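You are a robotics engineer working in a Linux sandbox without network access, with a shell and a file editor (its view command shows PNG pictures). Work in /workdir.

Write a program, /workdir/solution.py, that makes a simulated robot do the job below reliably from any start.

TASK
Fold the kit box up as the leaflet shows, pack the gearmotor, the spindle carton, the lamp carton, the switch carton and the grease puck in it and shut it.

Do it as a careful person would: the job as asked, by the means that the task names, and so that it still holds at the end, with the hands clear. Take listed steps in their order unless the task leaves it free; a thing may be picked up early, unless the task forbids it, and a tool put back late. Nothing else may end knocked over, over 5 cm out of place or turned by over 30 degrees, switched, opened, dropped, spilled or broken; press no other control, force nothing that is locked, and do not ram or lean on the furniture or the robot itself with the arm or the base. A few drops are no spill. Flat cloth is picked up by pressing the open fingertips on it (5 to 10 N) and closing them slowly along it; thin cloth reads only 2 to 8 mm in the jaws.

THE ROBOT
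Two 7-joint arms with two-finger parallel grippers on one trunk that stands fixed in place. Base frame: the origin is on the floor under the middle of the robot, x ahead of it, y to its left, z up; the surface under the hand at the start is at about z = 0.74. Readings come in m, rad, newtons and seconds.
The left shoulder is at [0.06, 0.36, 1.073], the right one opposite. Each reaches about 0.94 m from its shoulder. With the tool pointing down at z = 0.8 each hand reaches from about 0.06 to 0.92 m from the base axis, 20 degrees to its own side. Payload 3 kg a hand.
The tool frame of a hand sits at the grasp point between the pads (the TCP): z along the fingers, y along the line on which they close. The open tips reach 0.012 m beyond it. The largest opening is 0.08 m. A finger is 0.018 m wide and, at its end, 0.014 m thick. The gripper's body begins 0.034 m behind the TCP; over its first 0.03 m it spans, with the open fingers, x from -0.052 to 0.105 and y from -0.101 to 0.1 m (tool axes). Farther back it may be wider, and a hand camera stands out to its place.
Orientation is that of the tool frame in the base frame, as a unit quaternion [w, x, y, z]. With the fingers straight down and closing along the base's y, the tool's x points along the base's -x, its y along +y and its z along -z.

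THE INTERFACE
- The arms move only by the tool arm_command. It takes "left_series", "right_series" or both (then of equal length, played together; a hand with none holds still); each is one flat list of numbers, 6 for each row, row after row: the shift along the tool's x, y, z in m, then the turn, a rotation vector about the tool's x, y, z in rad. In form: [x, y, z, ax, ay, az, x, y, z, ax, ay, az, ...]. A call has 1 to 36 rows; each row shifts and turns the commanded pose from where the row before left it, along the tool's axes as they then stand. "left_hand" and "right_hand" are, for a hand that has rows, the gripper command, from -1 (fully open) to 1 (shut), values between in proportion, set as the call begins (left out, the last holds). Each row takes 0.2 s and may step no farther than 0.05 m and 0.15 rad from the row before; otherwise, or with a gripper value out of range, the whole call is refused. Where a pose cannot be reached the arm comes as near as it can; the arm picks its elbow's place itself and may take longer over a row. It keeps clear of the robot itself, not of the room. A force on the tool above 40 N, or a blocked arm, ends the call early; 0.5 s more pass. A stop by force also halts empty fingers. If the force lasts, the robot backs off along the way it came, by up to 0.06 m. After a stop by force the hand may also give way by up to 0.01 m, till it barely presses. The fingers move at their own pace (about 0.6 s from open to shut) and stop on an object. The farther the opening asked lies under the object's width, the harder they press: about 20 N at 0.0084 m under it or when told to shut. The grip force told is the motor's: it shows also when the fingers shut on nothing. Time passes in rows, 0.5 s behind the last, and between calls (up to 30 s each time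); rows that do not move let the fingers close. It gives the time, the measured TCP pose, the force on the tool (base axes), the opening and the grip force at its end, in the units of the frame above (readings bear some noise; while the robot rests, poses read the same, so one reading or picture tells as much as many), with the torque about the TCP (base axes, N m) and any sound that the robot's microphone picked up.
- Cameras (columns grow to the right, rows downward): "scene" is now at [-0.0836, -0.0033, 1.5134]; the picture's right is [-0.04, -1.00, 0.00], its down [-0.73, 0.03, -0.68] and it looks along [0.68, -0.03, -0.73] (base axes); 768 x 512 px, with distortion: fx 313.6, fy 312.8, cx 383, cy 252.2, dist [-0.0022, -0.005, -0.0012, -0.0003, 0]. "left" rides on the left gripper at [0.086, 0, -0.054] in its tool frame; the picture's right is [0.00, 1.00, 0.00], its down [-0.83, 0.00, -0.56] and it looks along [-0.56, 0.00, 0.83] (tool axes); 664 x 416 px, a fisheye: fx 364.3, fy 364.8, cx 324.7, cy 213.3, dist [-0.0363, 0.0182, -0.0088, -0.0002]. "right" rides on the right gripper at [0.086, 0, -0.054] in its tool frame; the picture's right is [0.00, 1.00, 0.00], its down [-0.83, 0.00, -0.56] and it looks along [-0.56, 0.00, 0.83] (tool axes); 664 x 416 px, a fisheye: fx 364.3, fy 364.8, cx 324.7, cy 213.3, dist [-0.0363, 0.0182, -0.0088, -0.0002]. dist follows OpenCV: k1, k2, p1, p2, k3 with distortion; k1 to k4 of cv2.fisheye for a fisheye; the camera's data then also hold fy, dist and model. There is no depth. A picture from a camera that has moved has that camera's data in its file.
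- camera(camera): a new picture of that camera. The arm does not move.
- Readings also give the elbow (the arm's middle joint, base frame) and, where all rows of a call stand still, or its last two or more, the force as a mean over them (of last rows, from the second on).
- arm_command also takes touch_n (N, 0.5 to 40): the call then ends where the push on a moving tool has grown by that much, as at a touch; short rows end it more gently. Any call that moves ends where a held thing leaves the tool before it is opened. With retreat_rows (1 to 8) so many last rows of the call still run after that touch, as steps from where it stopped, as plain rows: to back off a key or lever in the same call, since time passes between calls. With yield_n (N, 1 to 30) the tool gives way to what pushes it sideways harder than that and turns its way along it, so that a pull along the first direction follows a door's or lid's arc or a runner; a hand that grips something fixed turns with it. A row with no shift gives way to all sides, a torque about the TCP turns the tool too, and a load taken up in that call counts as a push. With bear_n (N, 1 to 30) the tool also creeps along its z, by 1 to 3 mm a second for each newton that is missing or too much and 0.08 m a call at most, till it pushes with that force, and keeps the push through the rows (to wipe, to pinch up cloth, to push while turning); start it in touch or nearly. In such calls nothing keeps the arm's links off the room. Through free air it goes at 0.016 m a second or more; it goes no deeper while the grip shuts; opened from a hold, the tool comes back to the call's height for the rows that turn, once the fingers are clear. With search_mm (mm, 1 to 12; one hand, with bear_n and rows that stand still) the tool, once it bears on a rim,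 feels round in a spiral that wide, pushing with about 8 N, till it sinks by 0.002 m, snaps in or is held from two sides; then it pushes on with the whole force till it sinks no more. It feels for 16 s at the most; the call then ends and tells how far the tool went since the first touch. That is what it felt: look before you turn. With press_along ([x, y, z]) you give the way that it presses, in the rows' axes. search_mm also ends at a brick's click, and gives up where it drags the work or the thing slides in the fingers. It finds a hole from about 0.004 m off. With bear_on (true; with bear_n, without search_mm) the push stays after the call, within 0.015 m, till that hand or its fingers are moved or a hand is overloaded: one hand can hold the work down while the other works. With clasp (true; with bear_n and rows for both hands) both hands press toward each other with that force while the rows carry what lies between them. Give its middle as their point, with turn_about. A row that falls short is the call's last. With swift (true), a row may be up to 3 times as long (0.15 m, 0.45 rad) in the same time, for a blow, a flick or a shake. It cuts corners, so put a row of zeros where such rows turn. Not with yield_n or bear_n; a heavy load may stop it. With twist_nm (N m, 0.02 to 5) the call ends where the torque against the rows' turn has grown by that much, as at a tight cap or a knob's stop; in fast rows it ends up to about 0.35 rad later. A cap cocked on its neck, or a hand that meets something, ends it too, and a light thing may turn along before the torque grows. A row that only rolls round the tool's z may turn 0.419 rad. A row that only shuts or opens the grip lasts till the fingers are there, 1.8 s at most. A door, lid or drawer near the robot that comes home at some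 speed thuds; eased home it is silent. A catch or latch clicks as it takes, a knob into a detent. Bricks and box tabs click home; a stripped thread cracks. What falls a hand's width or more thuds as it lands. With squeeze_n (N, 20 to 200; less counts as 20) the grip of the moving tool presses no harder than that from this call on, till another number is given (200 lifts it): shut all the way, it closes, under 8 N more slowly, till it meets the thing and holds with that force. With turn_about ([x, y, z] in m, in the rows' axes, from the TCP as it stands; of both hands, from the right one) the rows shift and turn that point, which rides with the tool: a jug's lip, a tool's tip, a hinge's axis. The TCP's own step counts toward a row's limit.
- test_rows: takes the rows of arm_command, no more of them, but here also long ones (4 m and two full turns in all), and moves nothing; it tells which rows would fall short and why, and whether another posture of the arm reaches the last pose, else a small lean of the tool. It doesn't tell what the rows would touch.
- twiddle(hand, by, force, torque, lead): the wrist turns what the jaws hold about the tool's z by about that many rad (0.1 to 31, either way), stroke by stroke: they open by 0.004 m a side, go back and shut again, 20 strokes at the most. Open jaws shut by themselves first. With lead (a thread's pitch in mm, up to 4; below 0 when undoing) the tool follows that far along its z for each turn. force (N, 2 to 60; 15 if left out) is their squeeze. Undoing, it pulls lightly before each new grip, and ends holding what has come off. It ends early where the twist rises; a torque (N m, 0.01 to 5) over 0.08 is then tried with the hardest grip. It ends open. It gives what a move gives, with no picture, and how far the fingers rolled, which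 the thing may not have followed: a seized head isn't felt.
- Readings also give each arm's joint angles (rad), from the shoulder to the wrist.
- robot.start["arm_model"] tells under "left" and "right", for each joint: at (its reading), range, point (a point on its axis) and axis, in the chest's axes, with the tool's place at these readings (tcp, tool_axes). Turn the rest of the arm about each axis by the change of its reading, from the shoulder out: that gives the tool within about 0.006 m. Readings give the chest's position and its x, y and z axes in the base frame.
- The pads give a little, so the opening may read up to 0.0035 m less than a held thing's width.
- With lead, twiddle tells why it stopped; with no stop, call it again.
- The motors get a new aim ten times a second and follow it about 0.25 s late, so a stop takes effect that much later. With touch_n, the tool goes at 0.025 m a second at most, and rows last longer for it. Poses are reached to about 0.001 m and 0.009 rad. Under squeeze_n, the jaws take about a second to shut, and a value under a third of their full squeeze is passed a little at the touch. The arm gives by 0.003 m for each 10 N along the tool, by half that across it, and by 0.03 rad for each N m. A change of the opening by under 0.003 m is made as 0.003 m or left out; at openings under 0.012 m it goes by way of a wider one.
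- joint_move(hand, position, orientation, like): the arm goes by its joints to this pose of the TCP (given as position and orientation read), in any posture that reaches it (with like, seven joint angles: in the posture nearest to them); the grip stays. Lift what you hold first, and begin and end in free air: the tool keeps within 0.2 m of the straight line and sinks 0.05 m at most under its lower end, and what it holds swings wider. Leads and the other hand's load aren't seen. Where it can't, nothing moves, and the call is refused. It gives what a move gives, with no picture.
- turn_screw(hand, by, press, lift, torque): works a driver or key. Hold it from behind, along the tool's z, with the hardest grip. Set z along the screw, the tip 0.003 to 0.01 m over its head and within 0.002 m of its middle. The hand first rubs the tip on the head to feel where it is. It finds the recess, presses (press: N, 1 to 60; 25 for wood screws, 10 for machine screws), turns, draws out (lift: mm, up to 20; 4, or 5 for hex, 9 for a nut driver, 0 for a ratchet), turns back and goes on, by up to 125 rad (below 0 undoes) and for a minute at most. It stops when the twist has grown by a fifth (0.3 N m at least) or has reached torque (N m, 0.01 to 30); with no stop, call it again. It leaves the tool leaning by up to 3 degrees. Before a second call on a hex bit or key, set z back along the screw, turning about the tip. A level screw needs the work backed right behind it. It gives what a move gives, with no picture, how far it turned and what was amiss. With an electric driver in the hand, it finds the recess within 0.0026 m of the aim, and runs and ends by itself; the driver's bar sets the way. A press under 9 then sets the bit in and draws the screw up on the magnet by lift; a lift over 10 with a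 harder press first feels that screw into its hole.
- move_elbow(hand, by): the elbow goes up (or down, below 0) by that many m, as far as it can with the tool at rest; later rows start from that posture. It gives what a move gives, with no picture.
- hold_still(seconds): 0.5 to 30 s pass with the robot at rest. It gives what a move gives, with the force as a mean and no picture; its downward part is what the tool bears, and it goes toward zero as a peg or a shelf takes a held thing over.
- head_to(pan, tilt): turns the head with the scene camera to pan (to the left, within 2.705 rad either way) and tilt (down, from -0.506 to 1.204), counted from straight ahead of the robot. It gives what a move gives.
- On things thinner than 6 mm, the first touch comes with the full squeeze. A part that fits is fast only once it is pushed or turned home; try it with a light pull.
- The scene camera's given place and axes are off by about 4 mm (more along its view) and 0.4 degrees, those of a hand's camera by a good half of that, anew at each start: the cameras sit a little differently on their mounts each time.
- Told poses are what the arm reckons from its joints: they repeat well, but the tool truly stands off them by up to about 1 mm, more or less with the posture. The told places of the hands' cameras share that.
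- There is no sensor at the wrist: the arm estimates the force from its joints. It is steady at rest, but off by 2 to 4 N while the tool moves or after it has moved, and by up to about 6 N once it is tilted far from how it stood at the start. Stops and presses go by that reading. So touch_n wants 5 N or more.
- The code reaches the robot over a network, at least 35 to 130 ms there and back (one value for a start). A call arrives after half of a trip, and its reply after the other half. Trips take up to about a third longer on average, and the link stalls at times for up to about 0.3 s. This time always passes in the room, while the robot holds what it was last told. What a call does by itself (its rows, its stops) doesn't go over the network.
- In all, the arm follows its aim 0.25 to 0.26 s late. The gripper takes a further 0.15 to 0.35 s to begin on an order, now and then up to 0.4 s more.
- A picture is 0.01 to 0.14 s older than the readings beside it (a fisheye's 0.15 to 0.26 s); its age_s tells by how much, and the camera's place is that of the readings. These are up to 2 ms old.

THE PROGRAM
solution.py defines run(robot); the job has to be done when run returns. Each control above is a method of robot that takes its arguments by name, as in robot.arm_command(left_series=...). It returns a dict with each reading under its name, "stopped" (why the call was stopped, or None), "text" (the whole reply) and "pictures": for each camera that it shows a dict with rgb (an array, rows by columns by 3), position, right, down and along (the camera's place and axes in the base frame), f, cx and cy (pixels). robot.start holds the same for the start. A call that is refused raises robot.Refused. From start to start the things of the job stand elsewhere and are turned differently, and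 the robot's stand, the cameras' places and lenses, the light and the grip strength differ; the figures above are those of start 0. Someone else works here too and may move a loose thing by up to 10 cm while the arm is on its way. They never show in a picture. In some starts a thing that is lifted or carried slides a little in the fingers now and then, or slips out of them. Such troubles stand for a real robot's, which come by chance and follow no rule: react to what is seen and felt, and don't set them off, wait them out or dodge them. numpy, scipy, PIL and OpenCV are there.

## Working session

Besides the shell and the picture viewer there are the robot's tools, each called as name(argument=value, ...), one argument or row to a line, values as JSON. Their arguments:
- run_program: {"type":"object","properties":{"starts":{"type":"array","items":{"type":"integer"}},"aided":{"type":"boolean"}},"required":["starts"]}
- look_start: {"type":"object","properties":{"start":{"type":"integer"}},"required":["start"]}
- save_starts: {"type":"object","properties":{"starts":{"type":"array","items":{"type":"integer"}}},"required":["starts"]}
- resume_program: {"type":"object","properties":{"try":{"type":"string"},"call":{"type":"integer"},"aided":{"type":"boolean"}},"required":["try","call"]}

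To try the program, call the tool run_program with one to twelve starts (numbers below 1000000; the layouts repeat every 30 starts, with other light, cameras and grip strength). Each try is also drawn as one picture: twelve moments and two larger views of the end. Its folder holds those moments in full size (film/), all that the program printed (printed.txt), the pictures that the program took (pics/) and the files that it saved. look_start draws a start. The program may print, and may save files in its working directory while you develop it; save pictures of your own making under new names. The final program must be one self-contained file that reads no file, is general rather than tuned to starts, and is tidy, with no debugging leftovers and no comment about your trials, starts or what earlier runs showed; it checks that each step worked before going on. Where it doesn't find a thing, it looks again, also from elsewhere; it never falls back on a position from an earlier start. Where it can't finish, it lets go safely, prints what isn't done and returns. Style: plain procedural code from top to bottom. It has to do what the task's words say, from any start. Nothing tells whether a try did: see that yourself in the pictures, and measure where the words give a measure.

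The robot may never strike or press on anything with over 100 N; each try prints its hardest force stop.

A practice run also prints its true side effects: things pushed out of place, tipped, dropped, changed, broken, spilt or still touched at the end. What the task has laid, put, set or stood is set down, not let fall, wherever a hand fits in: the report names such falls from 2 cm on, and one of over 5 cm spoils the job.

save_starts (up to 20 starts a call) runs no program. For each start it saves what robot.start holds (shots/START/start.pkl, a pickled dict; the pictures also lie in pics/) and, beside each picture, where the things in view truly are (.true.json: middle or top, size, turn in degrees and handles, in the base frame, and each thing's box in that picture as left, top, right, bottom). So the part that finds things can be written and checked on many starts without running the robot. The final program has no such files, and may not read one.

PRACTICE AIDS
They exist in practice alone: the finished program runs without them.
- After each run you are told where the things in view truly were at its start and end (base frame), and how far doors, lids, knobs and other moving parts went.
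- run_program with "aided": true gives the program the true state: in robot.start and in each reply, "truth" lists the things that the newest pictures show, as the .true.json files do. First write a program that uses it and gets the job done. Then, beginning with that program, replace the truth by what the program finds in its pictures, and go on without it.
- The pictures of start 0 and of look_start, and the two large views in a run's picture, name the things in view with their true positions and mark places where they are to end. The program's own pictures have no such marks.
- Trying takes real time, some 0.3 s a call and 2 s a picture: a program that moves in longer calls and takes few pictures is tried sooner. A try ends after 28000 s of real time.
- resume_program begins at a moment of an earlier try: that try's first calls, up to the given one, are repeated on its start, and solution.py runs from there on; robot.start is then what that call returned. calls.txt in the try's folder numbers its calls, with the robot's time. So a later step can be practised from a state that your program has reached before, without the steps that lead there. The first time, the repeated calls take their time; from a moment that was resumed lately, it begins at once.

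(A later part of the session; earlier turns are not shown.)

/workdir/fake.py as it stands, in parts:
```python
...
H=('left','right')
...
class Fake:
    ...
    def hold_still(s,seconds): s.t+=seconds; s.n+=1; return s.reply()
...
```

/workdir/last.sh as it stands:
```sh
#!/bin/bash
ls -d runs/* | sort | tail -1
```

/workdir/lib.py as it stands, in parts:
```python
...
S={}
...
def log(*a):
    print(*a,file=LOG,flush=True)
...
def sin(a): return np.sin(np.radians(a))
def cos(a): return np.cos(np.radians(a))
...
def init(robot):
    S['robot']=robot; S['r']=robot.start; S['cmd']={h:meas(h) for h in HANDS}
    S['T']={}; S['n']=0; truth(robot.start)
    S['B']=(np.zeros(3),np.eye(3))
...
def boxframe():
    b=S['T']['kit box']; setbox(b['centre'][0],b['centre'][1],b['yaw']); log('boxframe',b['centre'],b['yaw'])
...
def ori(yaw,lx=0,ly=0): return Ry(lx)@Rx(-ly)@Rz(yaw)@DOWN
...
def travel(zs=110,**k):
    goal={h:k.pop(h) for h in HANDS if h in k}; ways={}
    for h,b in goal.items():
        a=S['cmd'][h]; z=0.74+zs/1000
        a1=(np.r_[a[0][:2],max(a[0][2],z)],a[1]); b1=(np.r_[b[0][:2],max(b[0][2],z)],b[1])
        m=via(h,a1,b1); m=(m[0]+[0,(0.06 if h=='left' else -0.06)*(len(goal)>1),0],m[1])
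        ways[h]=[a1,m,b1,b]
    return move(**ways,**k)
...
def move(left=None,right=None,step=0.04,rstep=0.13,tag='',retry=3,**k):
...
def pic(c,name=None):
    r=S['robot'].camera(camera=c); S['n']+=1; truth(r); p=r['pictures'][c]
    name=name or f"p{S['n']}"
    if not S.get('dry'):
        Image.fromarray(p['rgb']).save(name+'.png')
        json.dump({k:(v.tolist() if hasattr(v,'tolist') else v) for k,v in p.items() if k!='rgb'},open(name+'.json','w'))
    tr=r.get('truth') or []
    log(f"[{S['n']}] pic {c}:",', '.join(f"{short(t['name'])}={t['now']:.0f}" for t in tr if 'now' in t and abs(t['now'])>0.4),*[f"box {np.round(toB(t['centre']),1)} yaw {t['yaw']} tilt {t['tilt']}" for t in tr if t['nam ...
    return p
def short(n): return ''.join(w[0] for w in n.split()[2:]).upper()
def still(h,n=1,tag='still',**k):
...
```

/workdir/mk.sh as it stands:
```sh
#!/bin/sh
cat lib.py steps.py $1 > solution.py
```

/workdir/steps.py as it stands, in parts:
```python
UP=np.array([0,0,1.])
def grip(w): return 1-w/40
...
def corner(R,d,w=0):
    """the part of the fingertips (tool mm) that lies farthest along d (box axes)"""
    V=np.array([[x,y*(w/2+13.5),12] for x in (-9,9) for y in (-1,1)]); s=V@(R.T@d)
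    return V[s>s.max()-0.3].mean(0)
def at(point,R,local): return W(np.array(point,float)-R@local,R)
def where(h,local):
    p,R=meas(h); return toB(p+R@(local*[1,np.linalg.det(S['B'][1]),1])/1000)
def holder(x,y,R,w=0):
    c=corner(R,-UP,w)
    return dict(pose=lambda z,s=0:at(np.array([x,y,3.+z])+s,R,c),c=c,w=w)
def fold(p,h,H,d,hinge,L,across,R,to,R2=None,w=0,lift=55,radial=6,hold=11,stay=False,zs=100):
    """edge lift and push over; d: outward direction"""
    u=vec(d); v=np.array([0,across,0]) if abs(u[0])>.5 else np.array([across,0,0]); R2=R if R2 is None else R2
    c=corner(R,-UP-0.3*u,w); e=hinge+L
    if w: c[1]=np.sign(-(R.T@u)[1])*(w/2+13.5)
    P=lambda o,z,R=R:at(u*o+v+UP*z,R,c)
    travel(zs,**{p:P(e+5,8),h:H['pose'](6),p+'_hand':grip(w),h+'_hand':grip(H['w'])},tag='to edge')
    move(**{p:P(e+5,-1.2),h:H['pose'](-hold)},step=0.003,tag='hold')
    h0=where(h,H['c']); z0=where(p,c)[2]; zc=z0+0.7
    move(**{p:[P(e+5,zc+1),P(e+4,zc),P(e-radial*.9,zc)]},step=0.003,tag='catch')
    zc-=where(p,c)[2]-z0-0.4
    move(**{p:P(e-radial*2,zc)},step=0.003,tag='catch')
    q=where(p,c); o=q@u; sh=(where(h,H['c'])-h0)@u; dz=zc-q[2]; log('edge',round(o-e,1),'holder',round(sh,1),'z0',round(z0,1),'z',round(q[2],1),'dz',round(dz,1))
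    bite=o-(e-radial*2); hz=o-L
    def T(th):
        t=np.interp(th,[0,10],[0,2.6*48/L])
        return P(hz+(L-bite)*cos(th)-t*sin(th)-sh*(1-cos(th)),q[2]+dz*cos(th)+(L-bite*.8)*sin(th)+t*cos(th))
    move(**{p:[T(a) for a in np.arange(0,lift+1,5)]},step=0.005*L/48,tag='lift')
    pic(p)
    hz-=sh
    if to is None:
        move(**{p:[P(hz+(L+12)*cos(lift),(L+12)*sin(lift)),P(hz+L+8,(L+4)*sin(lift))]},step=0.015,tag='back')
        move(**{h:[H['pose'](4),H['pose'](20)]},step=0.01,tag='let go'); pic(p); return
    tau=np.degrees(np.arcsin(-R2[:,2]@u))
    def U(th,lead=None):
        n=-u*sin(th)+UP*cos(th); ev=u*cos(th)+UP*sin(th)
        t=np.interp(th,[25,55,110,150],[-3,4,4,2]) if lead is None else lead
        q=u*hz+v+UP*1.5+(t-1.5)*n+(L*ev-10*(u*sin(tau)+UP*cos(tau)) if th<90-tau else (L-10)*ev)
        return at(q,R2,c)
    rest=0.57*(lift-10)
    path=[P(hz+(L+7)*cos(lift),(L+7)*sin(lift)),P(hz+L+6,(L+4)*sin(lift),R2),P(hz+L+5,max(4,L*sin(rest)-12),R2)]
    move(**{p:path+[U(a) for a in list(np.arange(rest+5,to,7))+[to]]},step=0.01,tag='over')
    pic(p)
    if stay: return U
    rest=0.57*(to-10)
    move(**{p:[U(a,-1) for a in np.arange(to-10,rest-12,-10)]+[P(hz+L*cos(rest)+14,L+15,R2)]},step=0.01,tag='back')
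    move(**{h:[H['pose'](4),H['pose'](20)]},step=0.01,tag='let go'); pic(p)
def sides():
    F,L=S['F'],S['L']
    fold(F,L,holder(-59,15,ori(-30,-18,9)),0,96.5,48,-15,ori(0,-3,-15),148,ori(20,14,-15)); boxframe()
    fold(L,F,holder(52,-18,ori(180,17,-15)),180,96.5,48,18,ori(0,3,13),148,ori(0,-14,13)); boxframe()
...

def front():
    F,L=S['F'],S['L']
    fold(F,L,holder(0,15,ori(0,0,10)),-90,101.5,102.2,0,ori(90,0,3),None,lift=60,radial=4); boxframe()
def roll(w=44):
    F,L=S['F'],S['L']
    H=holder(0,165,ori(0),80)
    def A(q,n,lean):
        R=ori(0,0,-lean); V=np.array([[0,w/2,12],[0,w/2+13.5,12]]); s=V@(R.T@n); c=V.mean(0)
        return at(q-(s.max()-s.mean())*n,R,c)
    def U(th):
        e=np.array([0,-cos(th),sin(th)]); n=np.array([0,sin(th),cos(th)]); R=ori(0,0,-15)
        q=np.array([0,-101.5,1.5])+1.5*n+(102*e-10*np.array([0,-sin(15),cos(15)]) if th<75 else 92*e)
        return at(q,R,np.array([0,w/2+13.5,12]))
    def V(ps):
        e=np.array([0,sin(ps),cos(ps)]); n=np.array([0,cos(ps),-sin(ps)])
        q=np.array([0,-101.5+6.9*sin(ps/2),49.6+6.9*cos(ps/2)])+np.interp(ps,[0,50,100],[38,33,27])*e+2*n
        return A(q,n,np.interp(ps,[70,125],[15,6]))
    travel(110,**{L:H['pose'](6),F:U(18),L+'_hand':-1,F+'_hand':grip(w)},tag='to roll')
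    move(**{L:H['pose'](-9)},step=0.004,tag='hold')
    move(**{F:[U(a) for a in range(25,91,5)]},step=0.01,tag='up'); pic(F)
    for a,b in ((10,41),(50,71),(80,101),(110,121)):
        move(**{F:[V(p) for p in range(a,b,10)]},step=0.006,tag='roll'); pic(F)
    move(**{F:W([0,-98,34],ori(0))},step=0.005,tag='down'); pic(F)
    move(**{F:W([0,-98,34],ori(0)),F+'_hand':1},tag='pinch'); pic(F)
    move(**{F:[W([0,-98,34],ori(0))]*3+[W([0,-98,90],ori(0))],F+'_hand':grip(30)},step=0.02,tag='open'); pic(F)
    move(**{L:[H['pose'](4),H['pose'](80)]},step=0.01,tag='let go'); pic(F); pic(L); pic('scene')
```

```bash
cd /workdir; python3 - <<'EOF'
s=open('steps.py').read()
s=s.replace("""    move(**{p:[T(a) for a in np.arange(0,lift+1,5)]},step=0.005*L/48,tag='lift')
""","""    if S.get('dbg'):
        pic(p)
        for a in S['dbg']: move(**{p:T(a)},step=0.003,tag=f'T{a}'); pic(p)
        raise SystemExit
    move(**{p:[T(a) for a in np.arange(0,lift+1,5)]},step=0.005*L/48,tag='lift')
""")
open('steps.py','w').write(s)
s=open('lib.py').read()
s=s.replace("abs(t['now'])>0.4)","abs(t['now'])>0.4 and abs(t['now']-last.get(t['name'],0))>=S.get('chg',0))").replace("    tr=r.get('truth') or []\n","    tr=r.get('truth') or []; last=S.setdefault('last',{})\n").replace("    return p\ndef short","    last.update({t['name']:t['now'] for t in tr if 'now' in t and abs(t['now']-last.get(t['name'],0))>=S.get('chg',0)})\n    return p\ndef short").replace("S['T']={};","S['T']={}; S['chg']=0.8;").replace("and abs(t['now'])>0.4 and","and")
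open('lib.py','w').write(s)
EOF
cat > e5.py <<'EOF'
def run(robot):
    init(robot); pic('scene'); boxframe(); S['dbg']=[1,2,4,6,9,12,16]
    try: front()
    except SystemExit: pass
EOF
./mk.sh e5.py; python3 fake.py 4
```

```text
calls 20 time 15
```

resume_program(
  try="031_start4",
  call=57,
  aided=true,
)

```text
start 4: the program ran to its end; ended at 136 s after 20 calls; force stops 0; side effects: kit box is still touched; kit box inner is still touched; picture: runs/034_start4/film.png
truly, at the start (base frame, m): kit box middle [0.568, -0.111, 0.741], turned 3.0 degrees; gearmotor middle [0.458, 0.394, 0.756], turned -148.0 degrees; kit box inside top [0.568, -0.11, 0.743], turned 3.0 degrees; spindle carton middle [0.526, -0.386, 0.757], turned -97.0 degrees; lamp carton middle [0.575, -0.473, 0.756], turned -122.0 degrees; switch carton middle [0.801, -0.406, 0.751], turned 125.0 degrees; grease puck middle [0.662, 0.34, 0.755], turned 50.0 degrees; kit box left front ear middle [0.453, -0.244, 0.741], turned to -0.0 degrees (shut 90.0, open 0.0); kit box inner wall middle [0.576, -0.291, 0.741], turned to 0.0 degrees (shut 90.0, open 0.0); kit box wall top middle [0.575, -0.264, 0.741], turned to 0.0 degrees (shut 90.0, open 0.0); kit box front wall middle [0.574, -0.237, 0.741], turned to -0.0 degrees (shut 90.0, open 0.0); kit box left back ear middle [0.441, 0.008, 0.741], turned to 0.0 degrees (shut 90.0, open 0.0); kit box left lid wing middle [0.445, 0.133, 0.741], turned to 0.0 degrees (shut 90.0, open 0.0); kit box left side middle [0.447, -0.117, 0.741], turned to 0.0 degrees (shut 90.0, open 0.0); kit box back wall middle [0.562, 0.014, 0.741], turned to -0.0 degrees (shut 90.0, open 0.0); kit box lid middle [0.556, 0.135, 0.741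], turned to 0.0 degrees (shut 90.0, open 0.0)
truly, at the end (base frame, m): kit box middle [0.571, -0.112, 0.741], turned 1.0 degrees; gearmotor middle [0.458, 0.394, 0.756], turned -148.0 degrees; kit box inside top [0.571, -0.11, 0.743], turned 1.0 degrees; spindle carton middle [0.526, -0.386, 0.757], turned -97.0 degrees; lamp carton middle [0.575, -0.473, 0.756], turned -122.0 degrees; grease puck middle [0.662, 0.34, 0.755], turned 50.0 degrees; kit box inner wall middle [0.575, -0.289, 0.759], turned to 8.7 degrees (shut 90.0, open 0.0); kit box wall top middle [0.574, -0.264, 0.748], turned to 9.3 degrees (shut 90.0, open 0.0); kit box front wall middle [0.574, -0.237, 0.744], turned to 7.1 degrees (shut 90.0, open 0.0); kit box left side middle [0.464, -0.114, 0.763], turned to 63.2 degrees (shut 90.0, open 0.0); kit box right side middle [0.678, -0.11, 0.763], turned to 64.5 degrees (shut 90.0, open 0.0); kit box back wall middle [0.569, 0.014, 0.741], turned to 0.1 degrees (shut 90.0, open 0.0); kit box left back ear middle [0.486, -0.013, 0.775], turned to 84.9 degrees (shut 90.0, open 0.0); kit box right back ear middle [0.652, -0.01, 0.775], turned to 85.1 degrees (shut 90.0, open 0.0); kit box left front ear middle [0.492, -0.213, 0.776], turned to 86.1 degrees (shut 90.0, open 0.0); kit box right front ear middle [0.654, -0.211, 0.776], turned to 84.1 degrees (shut 90.0, open 0.0)
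truly, parts that move: kit box left front ear turns from 90 (shut) to 0 (open) degrees: -0 at the start, -0 to 86.1 on the way, 86.1 at the end; kit box inner wall turns from 90 (shut) to 0 (open) degrees: 0 at the start, 0 to 8.7 on the way, 8.7 at the end; kit box wall top turns from 90 (shut) to 0 (open) degrees: 0 at the start, -0.1 to 9.3 on the way, 9.3 at the end; kit box front wall turns from 90 (shut) to 0 (open) degrees: -0 at the start, -0 to 7.1 on the way, 7.1 at the end; kit box left back ear turns from 90 (shut) to 0 (open) degrees: 0 at the start, 0 to 84.9 on the way, 84.9 at the end; kit box left lid wing turns from 90 (shut) to 0 (open) degrees: 0 at the start, 0 to 0 on the way, 0 at the end; kit box left side turns from 90 (shut) to 0 (open) degrees: 0 at the start, 0 to 63.2 on the way, 63.2 at the end; kit box back wall turns from 90 (shut) to 0 (open) degrees: -0 at the start, -0 to 0.1 on the way, 0.1 at the end
```

```bash
cd /workdir; cut -c1-200 $(./last.sh)/log.txt | grep -v "to e\|let go\|back t\|off t\|to hold"
```

```text
[1] pic scene: LFE=86, RBE=85, LBE=85, LS=63 box [ 570. -114.  741.] yaw 1.0 tilt 0
boxframe [0.57, -0.114, 0.741] 1.0
[3] hold t=123.2 l: p=[-1.2  3.2 15.6] e=[-1.2 -0.6  9.4] a=0.5 F=[-5  3 16] w=0.0 r: p=[   0.  -216.    12.5] e=[0.  1.  1.2] a=0.3 F=[ 0 -2  4] w=0.0 
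[4] catch t=124.9 r: p=[  -0.4 -210.9   13.6] e=[-0.4 -2.5  0.4] a=0.4 F=[ 1 -6  1] w=0.0 
[5] catch t=125.9 r: p=[   0.2 -209.4   13.5] e=[ 0.2 -5.4  1. ] a=0.4 F=[  0 -13   2] w=0.0 
edge -2.5 holder -0.9 z0 0.0 z 1.0 dz -0.9
[6] pic right: RS=64, RFE=84 box [1. 2. 1.] yaw 1.0 tilt 0
[7] T1 t=127.1 r: p=[   0.4 -209.3   14.5] e=[ 0.4 -5.3  0.1] a=0.6 F=[  1 -11   2] w=0.0 
[8] pic right:  box [1. 2. 1.] yaw 1.0 tilt 0
[9] T2 t=128.2 r: p=[   0.5 -209.    16. ] e=[ 0.5 -5.  -0.2] a=0.6 F=[  2 -12   3] w=0.0 
[10] pic right:  box [1. 2. 1.] yaw 1.0 tilt 0
[11] T4 t=129.6 r: p=[   0.5 -208.6   19.9] e=[ 0.5 -4.8  0.1] a=0.6 F=[  1 -12   0] w=0.0 
[12] pic right: IW=2, WT=2, FW=2 box [1. 2. 1.] yaw 1.0 tilt 0
[13] T6 t=130.9 r: p=[   0.6 -208.1   23.6] e=[ 0.6 -4.7  0.1] a=0.4 F=[  1 -11   2] w=0.0 
[14] pic right: IW=3, WT=3, FW=3 box [1. 2. 1.] yaw 1.0 tilt 0
[15] T9 t=132.2 r: p=[   0.5 -207.1   28.9] e=[ 0.5 -4.4 -0. ] a=0.4 F=[  2 -11   4] w=0.0 
[16] pic right: IW=5, WT=5, FW=4 box [1. 2. 1.] yaw 1.0 tilt 0
[17] T12 t=133.6 r: p=[   0.5 -205.8   34.7] e=[ 0.5 -4.1  0.6] a=0.4 F=[  2 -11   3] w=0.0 
[18] pic right: IW=7, WT=7, FW=5 box [1. 2. 1.] yaw 1.0 tilt 0
[19] T16 t=135.3 r: p=[   0.6 -203.8   40.9] e=[ 0.6 -3.8  0.2] a=0.4 F=[-1 -7  1] w=0.0 
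[20] pic right: IW=9, WT=9, FW=7 box [1. 2. 1.] yaw 1.0 tilt 0
```

```bash
cd /workdir
python3 - <<'EOF'
s=open('steps.py').read()
a=s.index("    if S.get('dbg'):"); b=s.index("    tau=np.degrees")
s=s[:a]+'''    rest=0.54*lift-3
    move(**{p:[T(a) for a in np.linspace(0,lift,9)]},step=0.004,tag='lift')
    pic(p)
    hz-=sh
    back=[T(a) for a in np.linspace(lift,rest,4)[1:]]+[P(hz+L*cos(rest)+6,L*sin(rest)+1),P(hz+L*cos(rest)+6,max(2,L*sin(rest)-depth),R2)]
    move(**{p:back},step=0.006,tag='ease'); pic(p)
'''+s[b:]
a=s.index("    def U(th,lead=None):"); b=s.index("def sides")
s=s[:a]+'''    def U(th,lead=None):
        n=-u*sin(th)+UP*cos(th); ev=u*cos(th)+UP*sin(th)
        t=np.interp(th,[rest,rest+15,110,150],[0,2.5,3,2]) if lead is None else lead
        r=L-np.interp(th,[rest-1,rest+3,60,90],[0,press,press,0])*(lead is None)
        q=u*hz+v+UP*1.5+(t-1.5)*n+(r*ev-depth*(u*sin(tau)+UP*cos(tau)) if th<90-tau else (r-depth)*ev)
        q[2]=max(q[2],2)
        return at(q,R2,c)
    move(**{p:[U(a) for a in list(np.arange(rest,to,5))+[to]]},step=0.005,tag='over')
    pic(p)
    if dwell: S['robot'].hold_still(seconds=dwell); S['n']+=1; pic(p)
    if stay: return U
    rest=0.54*to-3
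    move(**{p:[U(a,-1) for a in np.arange(to-10,rest-8,-10)]+[P(hz+L*cos(rest)+16,L*sin(rest)+3,R2)]},step=0.01,tag='back')
    move(**{h:[H['pose'](4),H['pose'](20)]},step=0.01,tag='let go'); pic(p)
'''+s[b:]
s=s.replace("lift=55,radial=6,","lift=45,depth=10,press=3,dwell=0,radial=6,")
s=s.replace("ori(90,0,3),None,lift=60,radial=4)","ori(90,0,3),60,ori(90,0,-20),lift=18,depth=6,press=5,radial=4.5)")
open('steps.py','w').write(s)
EOF
cat > e5.py <<'EOF'
def run(robot):
    init(robot); pic('scene'); boxframe()
    front()
    roll()
EOF
./mk.sh e5.py; python3 fake.py 4
cat > lg.sh <<'EOF'
#!/bin/bash
cut -c1-${1:-190} $(/workdir/last.sh)/log.txt | grep -v "\] to \|let go\|\] back t\|off t" | sed -E 's/ t=[0-9.]+//; s/ a=[0-9.]+//g; s/\[ +/[/g; s/  +/ /g; s/ tilt 0//; s/ w=0.0//g'
EOF
chmod +x lg.sh
```

```text
calls 36 time 47
```

resume_program(
  try="031_start4",
  call=57,
  aided=true,
)

```text
start 4: the program ran to its end; ended at 172 s after 37 calls; force stops 1, the hardest at 40 N; side effects: none; picture: runs/035_start4/film.png
truly, at the start (base frame, m): kit box middle [0.568, -0.111, 0.741], turned 3.0 degrees; gearmotor middle [0.458, 0.394, 0.756], turned -148.0 degrees; kit box inside top [0.568, -0.11, 0.743], turned 3.0 degrees; spindle carton middle [0.526, -0.386, 0.757], turned -97.0 degrees; lamp carton middle [0.575, -0.473, 0.756], turned -122.0 degrees; switch carton middle [0.801, -0.406, 0.751], turned 125.0 degrees; grease puck middle [0.662, 0.34, 0.755], turned 50.0 degrees; kit box left front ear middle [0.453, -0.244, 0.741], turned to -0.0 degrees (shut 90.0, open 0.0); kit box inner wall middle [0.576, -0.291, 0.741], turned to 0.0 degrees (shut 90.0, open 0.0); kit box wall top middle [0.575, -0.264, 0.741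], turned to 0.0 degrees (shut 90.0, open 0.0); kit box front wall middle [0.574, -0.237, 0.741], turned to -0.0 degrees (shut 90.0, open 0.0); kit box left back ear middle [0.441, 0.008, 0.741], turned to 0.0 degrees (shut 90.0, open 0.0); kit box left lid wing middle [0.445, 0.133, 0.741], turned to 0.0 degrees (shut 90.0, open 0.0); kit box left side middle [0.447, -0.117, 0.741], turned to 0.0 degrees (shut 90.0, open 0.0); kit box back wall middle [0.562, 0.014, 0.741], turned to -0.0 degrees (shut 90.0, open 0.0); kit box lid middle [0.556, 0.135, 0.741], turned to 0.0 degrees (shut 90.0, open 0.0)
truly, at the end (base frame, m): kit box middle [0.572, -0.113, 0.742], turned 1.0 degrees; gearmotor middle [0.458, 0.394, 0.756], turned -148.0 degrees; kit box inside top [0.572, -0.112, 0.743], turned 1.0 degrees; spindle carton middle [0.526, -0.386, 0.757], turned -97.0 degrees; lamp carton middle [0.575, -0.472, 0.756], turned -123.0 degrees; switch carton middle [0.801, -0.406, 0.751], turned 125.0 degrees; grease puck middle [0.662, 0.34, 0.755], turned 50.0 degrees; kit box front wall middle [0.574, -0.239, 0.742], turned to 0.5 degrees (shut 90.0, open 0.0); kit box left front ear middle [0.492, -0.215, 0.776], turned to 86.0 degrees (shut 90.0, open 0.0); kit box right front ear middle [0.654, -0.213, 0.776], turned to 84.0 degrees (shut 90.0, open 0.0); kit box back wall middle [0.569, 0.012, 0.742], turned to -0.0 degrees (shut 90.0, open 0.0); kit box wall top middle [0.575, -0.266, 0.742], turned to 0.7 degrees (shut 90.0, open 0.0); kit box right back ear middle [0.652, -0.011, 0.775], turned to 85.1 degrees (shut 90.0, open 0.0); kit box inner wall middle [0.575, -0.293, 0.743], turned to 0.9 degrees (shut 90.0, open 0.0); kit box left back ear middle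 [0.487, -0.014, 0.775], turned to 84.8 degrees (shut 90.0, open 0.0); kit box lid middle [0.567, 0.133, 0.741], turned to 0.0 degrees (shut 90.0, open 0.0)
truly, parts that move: kit box left front ear turns from 90 (shut) to 0 (open) degrees: -0 at the start, -0 to 86.1 on the way, 86 at the end; kit box inner wall turns from 90 (shut) to 0 (open) degrees: 0 at the start, 0 to 11 on the way, 0.9 at the end; kit box wall top turns from 90 (shut) to 0 (open) degrees: 0 at the start, -0.1 to 11.6 on the way, 0.7 at the end; kit box front wall turns from 90 (shut) to 0 (open) degrees: -0 at the start, -0 to 7.2 on the way, 0.5 at the end; kit box left back ear turns from 90 (shut) to 0 (open) degrees: 0 at the start, 0 to 84.9 on the way, 84.8 at the end; kit box left lid wing turns from 90 (shut) to 0 (open) degrees: 0 at the start, 0 to 0.1 on the way, 0.1 at the end; kit box left side turns from 90 (shut) to 0 (open) degrees: 0 at the start, 0 to 63.2 on the way, 63.2 at the end; kit box back wall turns from 90 (shut) to 0 (open) degrees: -0 at the start, -0 to 0.1 on the way, -0 at the end
```

```bash
cd /workdir; ./lg.sh
```

```text
[1] pic scene: LFE=86, RBE=85, LBE=85, LS=63 box [570. -114. 741.] yaw 1.0
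boxframe [0.57, -0.114, 0.741] 1.0
[3] hold l: p=[-0.1 3.5 15.6] e=[-0.1 -0.3 9.4] F=[-3 1 16] r: p=[0.1 -216.4 12.5] e=[0.1 0.6 1.2] F=[-2 0 6] 
[4] catch r: p=[-0.2 -211. 12.8] e=[-0.2 -3. -0.4] F=[-1 -6 2] 
[5] catch r: p=[0.3 -209. 13.2] e=[0.3 -6. -0.2] F=[1 -15 1] 
edge -3.0 holder -1.1 z0 0.1 z 0.7 dz 0.2
[6] lift r: p=[0.6 -202.4 44.1] e=[0.6 -4.4 -0.5] F=[5 -10 2] 
[7] pic right: IW=11, WT=12, FW=7, RS=64 box [1. 2. 1.] yaw 1.0
[8] ease r: p=[-0.2 -218.9 14. ] e=[-0.2 0.8 -0.2] F=[3 0 1] w=9.9 STOP stopped in row 13 (right hand): the force on the tool passed its limit at 40 N (the readin 
[9] ease l: p=[2. 3.9 15.3] e=[2. 0.1 9.1] F=[-5 5 21] r: p=[-0.1 -219.4 16.3] e=[-0.1 0.3 2.1] F=[2 2 4] 
[10] pic right: IW=1, WT=1, FW=0, RFE=84 box [2. 1. 1.] yaw 1.0
[11] over r: p=[0.3 -157.6 89.5] e=[0.3 0.1 0.7] F=[0 0 -2] 
[12] pic right: box [2. 1. 1.] yaw 1.0
[15] pic right: box [1. 1. 1.] yaw 1.0
boxframe [0.571, -0.113, 0.741] 1.0
[17] hold l: p=[1. 164.3 15.1] e=[1. -0.7 9.1] F=[-7 4 23] w=79.9 
[18] up r: p=[0.4 -137.2 96.2] e=[0.4 0.2 0.3] F=[2 0 0] w=43.6 
[19] pic right: box [1. -0. 1.] yaw 1.0
[20] roll r: p=[0.9 -109.3 87.9] e=[0.9 0.3 0.4] F=[1 -1 1] w=43.6 
[21] pic right: box [1. -0. 1.] yaw 1.0
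[22] roll r: p=[-0.1 -98.9 68.4] e=[-0.1 0.3 -0.1] F=[0 1 0] w=43.6 
[23] pic right: box [1. -0. 1.] yaw 1.0
[24] roll r: p=[-0. -100.2 56.5] e=[-0. -0.2 0.1] F=[2 0 2] w=43.6 
[25] pic right: box [1. -0. 1.] yaw 1.0
[26] roll r: p=[0.5 -100.8 49.8] e=[0.5 0.3 -0. ] F=[2 1 2] w=43.6 
[27] pic right: box [1. -0. 1.] yaw 1.0
[28] down r: p=[0.3 -98. 34.1] e=[0.3 -0. 0.1] F=[1 0 1] w=43.6 
[29] pic right: box [1. -0. 1.] yaw 1.0
[30] pinch r: p=[0.3 -98. 34.4] e=[0.3 -0. 0.4] F=[3 2 0] 
[31] pic right: box [1. -0. 1.] yaw 1.0
[32] open r: p=[-0.3 -97.9 90.4] e=[-0.3 0.1 0.4] F=[0 0 1] w=30.0 
[33] pic right: box [1. -0. 1.] yaw 1.0
[35] pic right: box [1. -0. 2.] yaw 1.0
[36] pic left: box [1. -0. 2.] yaw 1.0
[37] pic scene: box [1. -0. 2.] yaw 1.0
```

```bash
cd /workdir; python3 - <<'EOF'
s=open('steps.py').read()
s=s.replace("""    rest=0.54*lift-3
""","""    rest=0.54*lift-3
    if S.get('dbg'):
        last=0
        for a in S['dbg']: move(**{p:[T(b) for b in np.linspace(last,a,4)[1:]]},step=0.004,tag=f'T{a}'); pic(p); last=a
        raise SystemExit
""").replace("press=5,radial=4.5","press=5,radial=3.7")
open('steps.py','w').write(s)
EOF
cat > e5.py <<'EOF'
def run(robot):
    init(robot); pic('scene'); boxframe(); S['dbg']=[10,18,24,30,36,44,52,60]
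    try: front()
    except SystemExit: pass
EOF
./mk.sh e5.py; python3 fake.py 4
```

```text
calls 21 time 21
```

resume_program(
  try="031_start4",
  call=57,
  aided=true,
)

```text
start 4: the program ran to its end; ended at 141 s after 21 calls; force stops 0; side effects: kit box is still touched; picture: runs/036_start4/film.png
truly, at the start (base frame, m): kit box middle [0.568, -0.111, 0.741], turned 3.0 degrees; gearmotor middle [0.458, 0.394, 0.756], turned -148.0 degrees; kit box inside top [0.568, -0.11, 0.743], turned 3.0 degrees; spindle carton middle [0.526, -0.386, 0.757], turned -97.0 degrees; lamp carton middle [0.575, -0.473, 0.756], turned -122.0 degrees; switch carton middle [0.801, -0.406, 0.751], turned 125.0 degrees; grease puck middle [0.662, 0.34, 0.755], turned 50.0 degrees; kit box left front ear middle [0.453, -0.244, 0.741], turned to -0.0 degrees (shut 90.0, open 0.0); kit box inner wall middle [0.576, -0.291, 0.741], turned to 0.0 degrees (shut 90.0, open 0.0); kit box wall top middle [0.575, -0.264, 0.741], turned to 0.0 degrees (shut 90.0, open 0.0); kit box front wall middle [0.574, -0.237, 0.741], turned to -0.0 degrees (shut 90.0, open 0.0); kit box left back ear middle [0.441, 0.008, 0.741], turned to 0.0 degrees (shut 90.0, open 0.0); kit box left lid wing middle [0.445, 0.133, 0.741], turned to 0.0 degrees (shut 90.0, open 0.0); kit box left side middle [0.447, -0.117, 0.741], turned to 0.0 degrees (shut 90.0, open 0.0); kit box back wall middle [0.562, 0.014, 0.741], turned to -0.0 degrees (shut 90.0, open 0.0); kit box lid middle [0.556, 0.135, 0.741], turned to 0.0 degrees (shut 90.0, open 0.0)
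truly, at the end (base frame, m): kit box middle [0.571, -0.112, 0.741], turned 1.0 degrees; gearmotor middle [0.458, 0.394, 0.756], turned -148.0 degrees; kit box inside top [0.571, -0.111, 0.743], turned 1.0 degrees; spindle carton middle [0.526, -0.386, 0.757], turned -97.0 degrees; lamp carton middle [0.575, -0.473, 0.756], turned -122.0 degrees; switch carton middle [0.801, -0.406, 0.751], turned 125.0 degrees; grease puck middle [0.662, 0.34, 0.755], turned 50.0 degrees; kit box wall top middle [0.574, -0.265, 0.742], turned to -0.2 degrees (shut 90.0, open 0.0); kit box inner wall middle [0.575, -0.292, 0.742], turned to -0.1 degrees (shut 90.0, open 0.0); kit box front wall middle [0.574, -0.238, 0.742], turned to 0.6 degrees (shut 90.0, open 0.0); kit box left side middle [0.464, -0.114, 0.763], turned to 63.2 degrees (shut 90.0, open 0.0); kit box right side middle [0.678, -0.11, 0.763], turned to 64.5 degrees (shut 90.0, open 0.0); kit box left front ear middle [0.492, -0.214, 0.776], turned to 86.1 degrees (shut 90.0, open 0.0); kit box right front ear middle [0.654, -0.212, 0.776], turned to 84.1 degrees (shut 90.0, open 0.0); kit box back wall middle [0.569, 0.013, 0.741], turned to 0.1 degrees (shut 90.0, open 0.0); kit box left back ear middle [0.486, -0.013, 0.775], turned to 84.9 degrees (shut 90.0, open 0.0)
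truly, parts that move: kit box left front ear turns from 90 (shut) to 0 (open) degrees: -0 at the start, -0 to 86.1 on the way, 86.1 at the end; kit box inner wall turns from 90 (shut) to 0 (open) degrees: 0 at the start, -0.1 to 11.5 on the way, -0.1 at the end; kit box wall top turns from 90 (shut) to 0 (open) degrees: 0 at the start, -0.2 to 12.5 on the way, -0.2 at the end; kit box front wall turns from 90 (shut) to 0 (open) degrees: -0 at the start, -0 to 11.8 on the way, 0.6 at the end; kit box left back ear turns from 90 (shut) to 0 (open) degrees: 0 at the start, 0 to 84.9 on the way, 84.9 at the end; kit box left lid wing turns from 90 (shut) to 0 (open) degrees: 0 at the start, 0 to 0 on the way, 0 at the end; kit box left side turns from 90 (shut) to 0 (open) degrees: 0 at the start, 0 to 63.2 on the way, 63.2 at the end; kit box back wall turns from 90 (shut) to 0 (open) degrees: -0 at the start, -0 to 0.1 on the way, 0.1 at the end
```

```bash
cd /workdir; ./lg.sh
```

```text
[1] pic scene: LFE=86, RBE=85, LBE=85, LS=63 box [570. -114. 741.] yaw 1.0
boxframe [0.57, -0.114, 0.741] 1.0
[3] hold l: p=[-1.2 3.2 15.6] e=[-1.2 -0.6 9.4] F=[-5 3 16] r: p=[0. -216. 12.5] e=[0. 1. 1.2] F=[0 -2 4] 
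[4] catch r: p=[-0.2 -210.9 13.7] e=[-0.2 -2.2 0.5] F=[1 -6 1] 
[5] catch r: p=[0.2 -209.4 13.4] e=[0.2 -4.8 1. ] F=[1 -13 4] 
edge -2.5 holder -0.7 z0 0.0 z 0.9 dz -0.9
[6] T10 r: p=[0.4 -207.1 31.4] e=[0.4 -4.2 0.7] F=[2 -9 2] 
[7] pic right: IW=5, WT=6, FW=5, RS=64, RFE=84 box [1. 2. 1.] yaw 1.0
[8] T18 r: p=[0.4 -203.2 44.4] e=[0.4 -3.7 0.4] F=[0 -8 2] 
[9] pic right: IW=9, WT=10, FW=9 box [1. 2. 1.] yaw 1.0
[10] T24 r: p=[0.3 -198.3 54.3] e=[0.3 -2.5 0.7] F=[0 -8 2] 
[11] pic right: IW=12, WT=12, FW=12 box [1. 2. 1.] yaw 1.0
[12] T30 r: p=[0.3 -190.2 63.3] e=[0.3 0.9 0.5] F=[-1 1 1] 
[13] pic right: IW=-0, WT=-0, FW=1 box [1. 2. 1.] yaw 1.0
[14] T36 r: p=[0.2 -184.7 72.2] e=[0.2 0.8 0.8] F=[1 0 0] 
[15] pic right: box [1. 2. 1.] yaw 1.0
[16] T44 r: p=[-0.2 -175.4 82.1] e=[-0.2 1.3 0.3] F=[-1 1 0] 
[17] pic right: box [1. 2. 1.] yaw 1.0
[18] T52 r: p=[-0.5 -165.5 90.9] e=[-0.5 1. -0.1] F=[0 -1 2] 
[19] pic right: box [1. 2. 1.] yaw 1.0
[20] T60 r: p=[-0.3 -154.6 99. ] e=[-0.3 0.7 0.4] F=[0 0 1] 
[21] pic right: box [1. 2. 1.] yaw 1.0
```

```bash
cd /workdir
python3 - <<'EOF'
s=open('steps.py').read()
a=s.index("def front()"); b=s.index("def roll")
s=s[:a]+'''def front(w=20):
    F,L=S['F'],S['L']; H=holder(0,15,ori(0,0,10)); Lc=102.2
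    def P(y,z,R,sx=1,up=0):
        c=corner(R,np.array([sx,1,-1.]),w)-[0,0,up]
        return at([sx*(w/2+13.5),y,z],R,c)
    R0=ori(100,0,2); e=-203.7; c=corner(R0,np.array([1,1,-1.]),w)
    travel(100,**{F:P(e-5,8,R0),L:H['pose'](6),F+'_hand':grip(w),L+'_hand':1},tag='to edge')
    move(**{F:P(e-5,-1.2,R0),L:H['pose'](-11)},step=0.003,tag='hold')
    h0=where(L,H['c']); z0=where(F,c)[2]
    move(**{F:[P(e-5,z0+1.5,R0),P(e-4,z0+.7,R0),P(e+7,z0+.7,R0)]},step=0.003,tag='catch')
    q=where(F,c); hy=q[1]+Lc; log('edge',q[1]-e,'z',q[2],'holder',where(L,H['c'])[1]-h0[1])
    def C(th,I): return hy-(Lc-I)*cos(th),1+(Lc-I)*sin(th)
    move(**{F:[P(*C(a,4.5),ori(100,-np.interp(a,[2,13],[0,20]),2)) for a in np.linspace(0,13,7)]},step=0.004,tag='lift'); pic(F)
    R1=ori(84,-20,0)
    move(**{F:[P(*C(13,4.5),R1,-1,16)]},step=0.004,rstep=0.05,tag='walk'); pic(F)
    for A in ((15,20,25,30),(35,40,45,50,55,60,65)):
        move(**{F:[P(*C(a,np.interp(a,[13,30],[5,8])),ori(np.interp(a,[13,40],[84,88]),np.interp(a,[13,40],[-20,-8]),np.interp(a,[15,35],[0,-20])),-1,16) for a in A]},step=0.006,tag='raise'); pic(F)
    R2=ori(88,-8,-20)
    move(**{F:[P(*C(a,2),R2,-1,16) for a in (55,45,35,26)]+[P(*C(24,-14),R2,-1,16)]},step=0.01,tag='back')
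    move(**{L:[H['pose'](4),H['pose'](20)]},step=0.01,tag='let go'); pic(F); boxframe()
'''+s[b:]
open('steps.py','w').write(s)
EOF
cat > e5.py <<'EOF'
def run(robot):
    init(robot); pic('scene'); boxframe()
    front()
    roll()
EOF
./mk.sh e5.py; python3 fake.py 4
```

```text
calls 37 time 43
```

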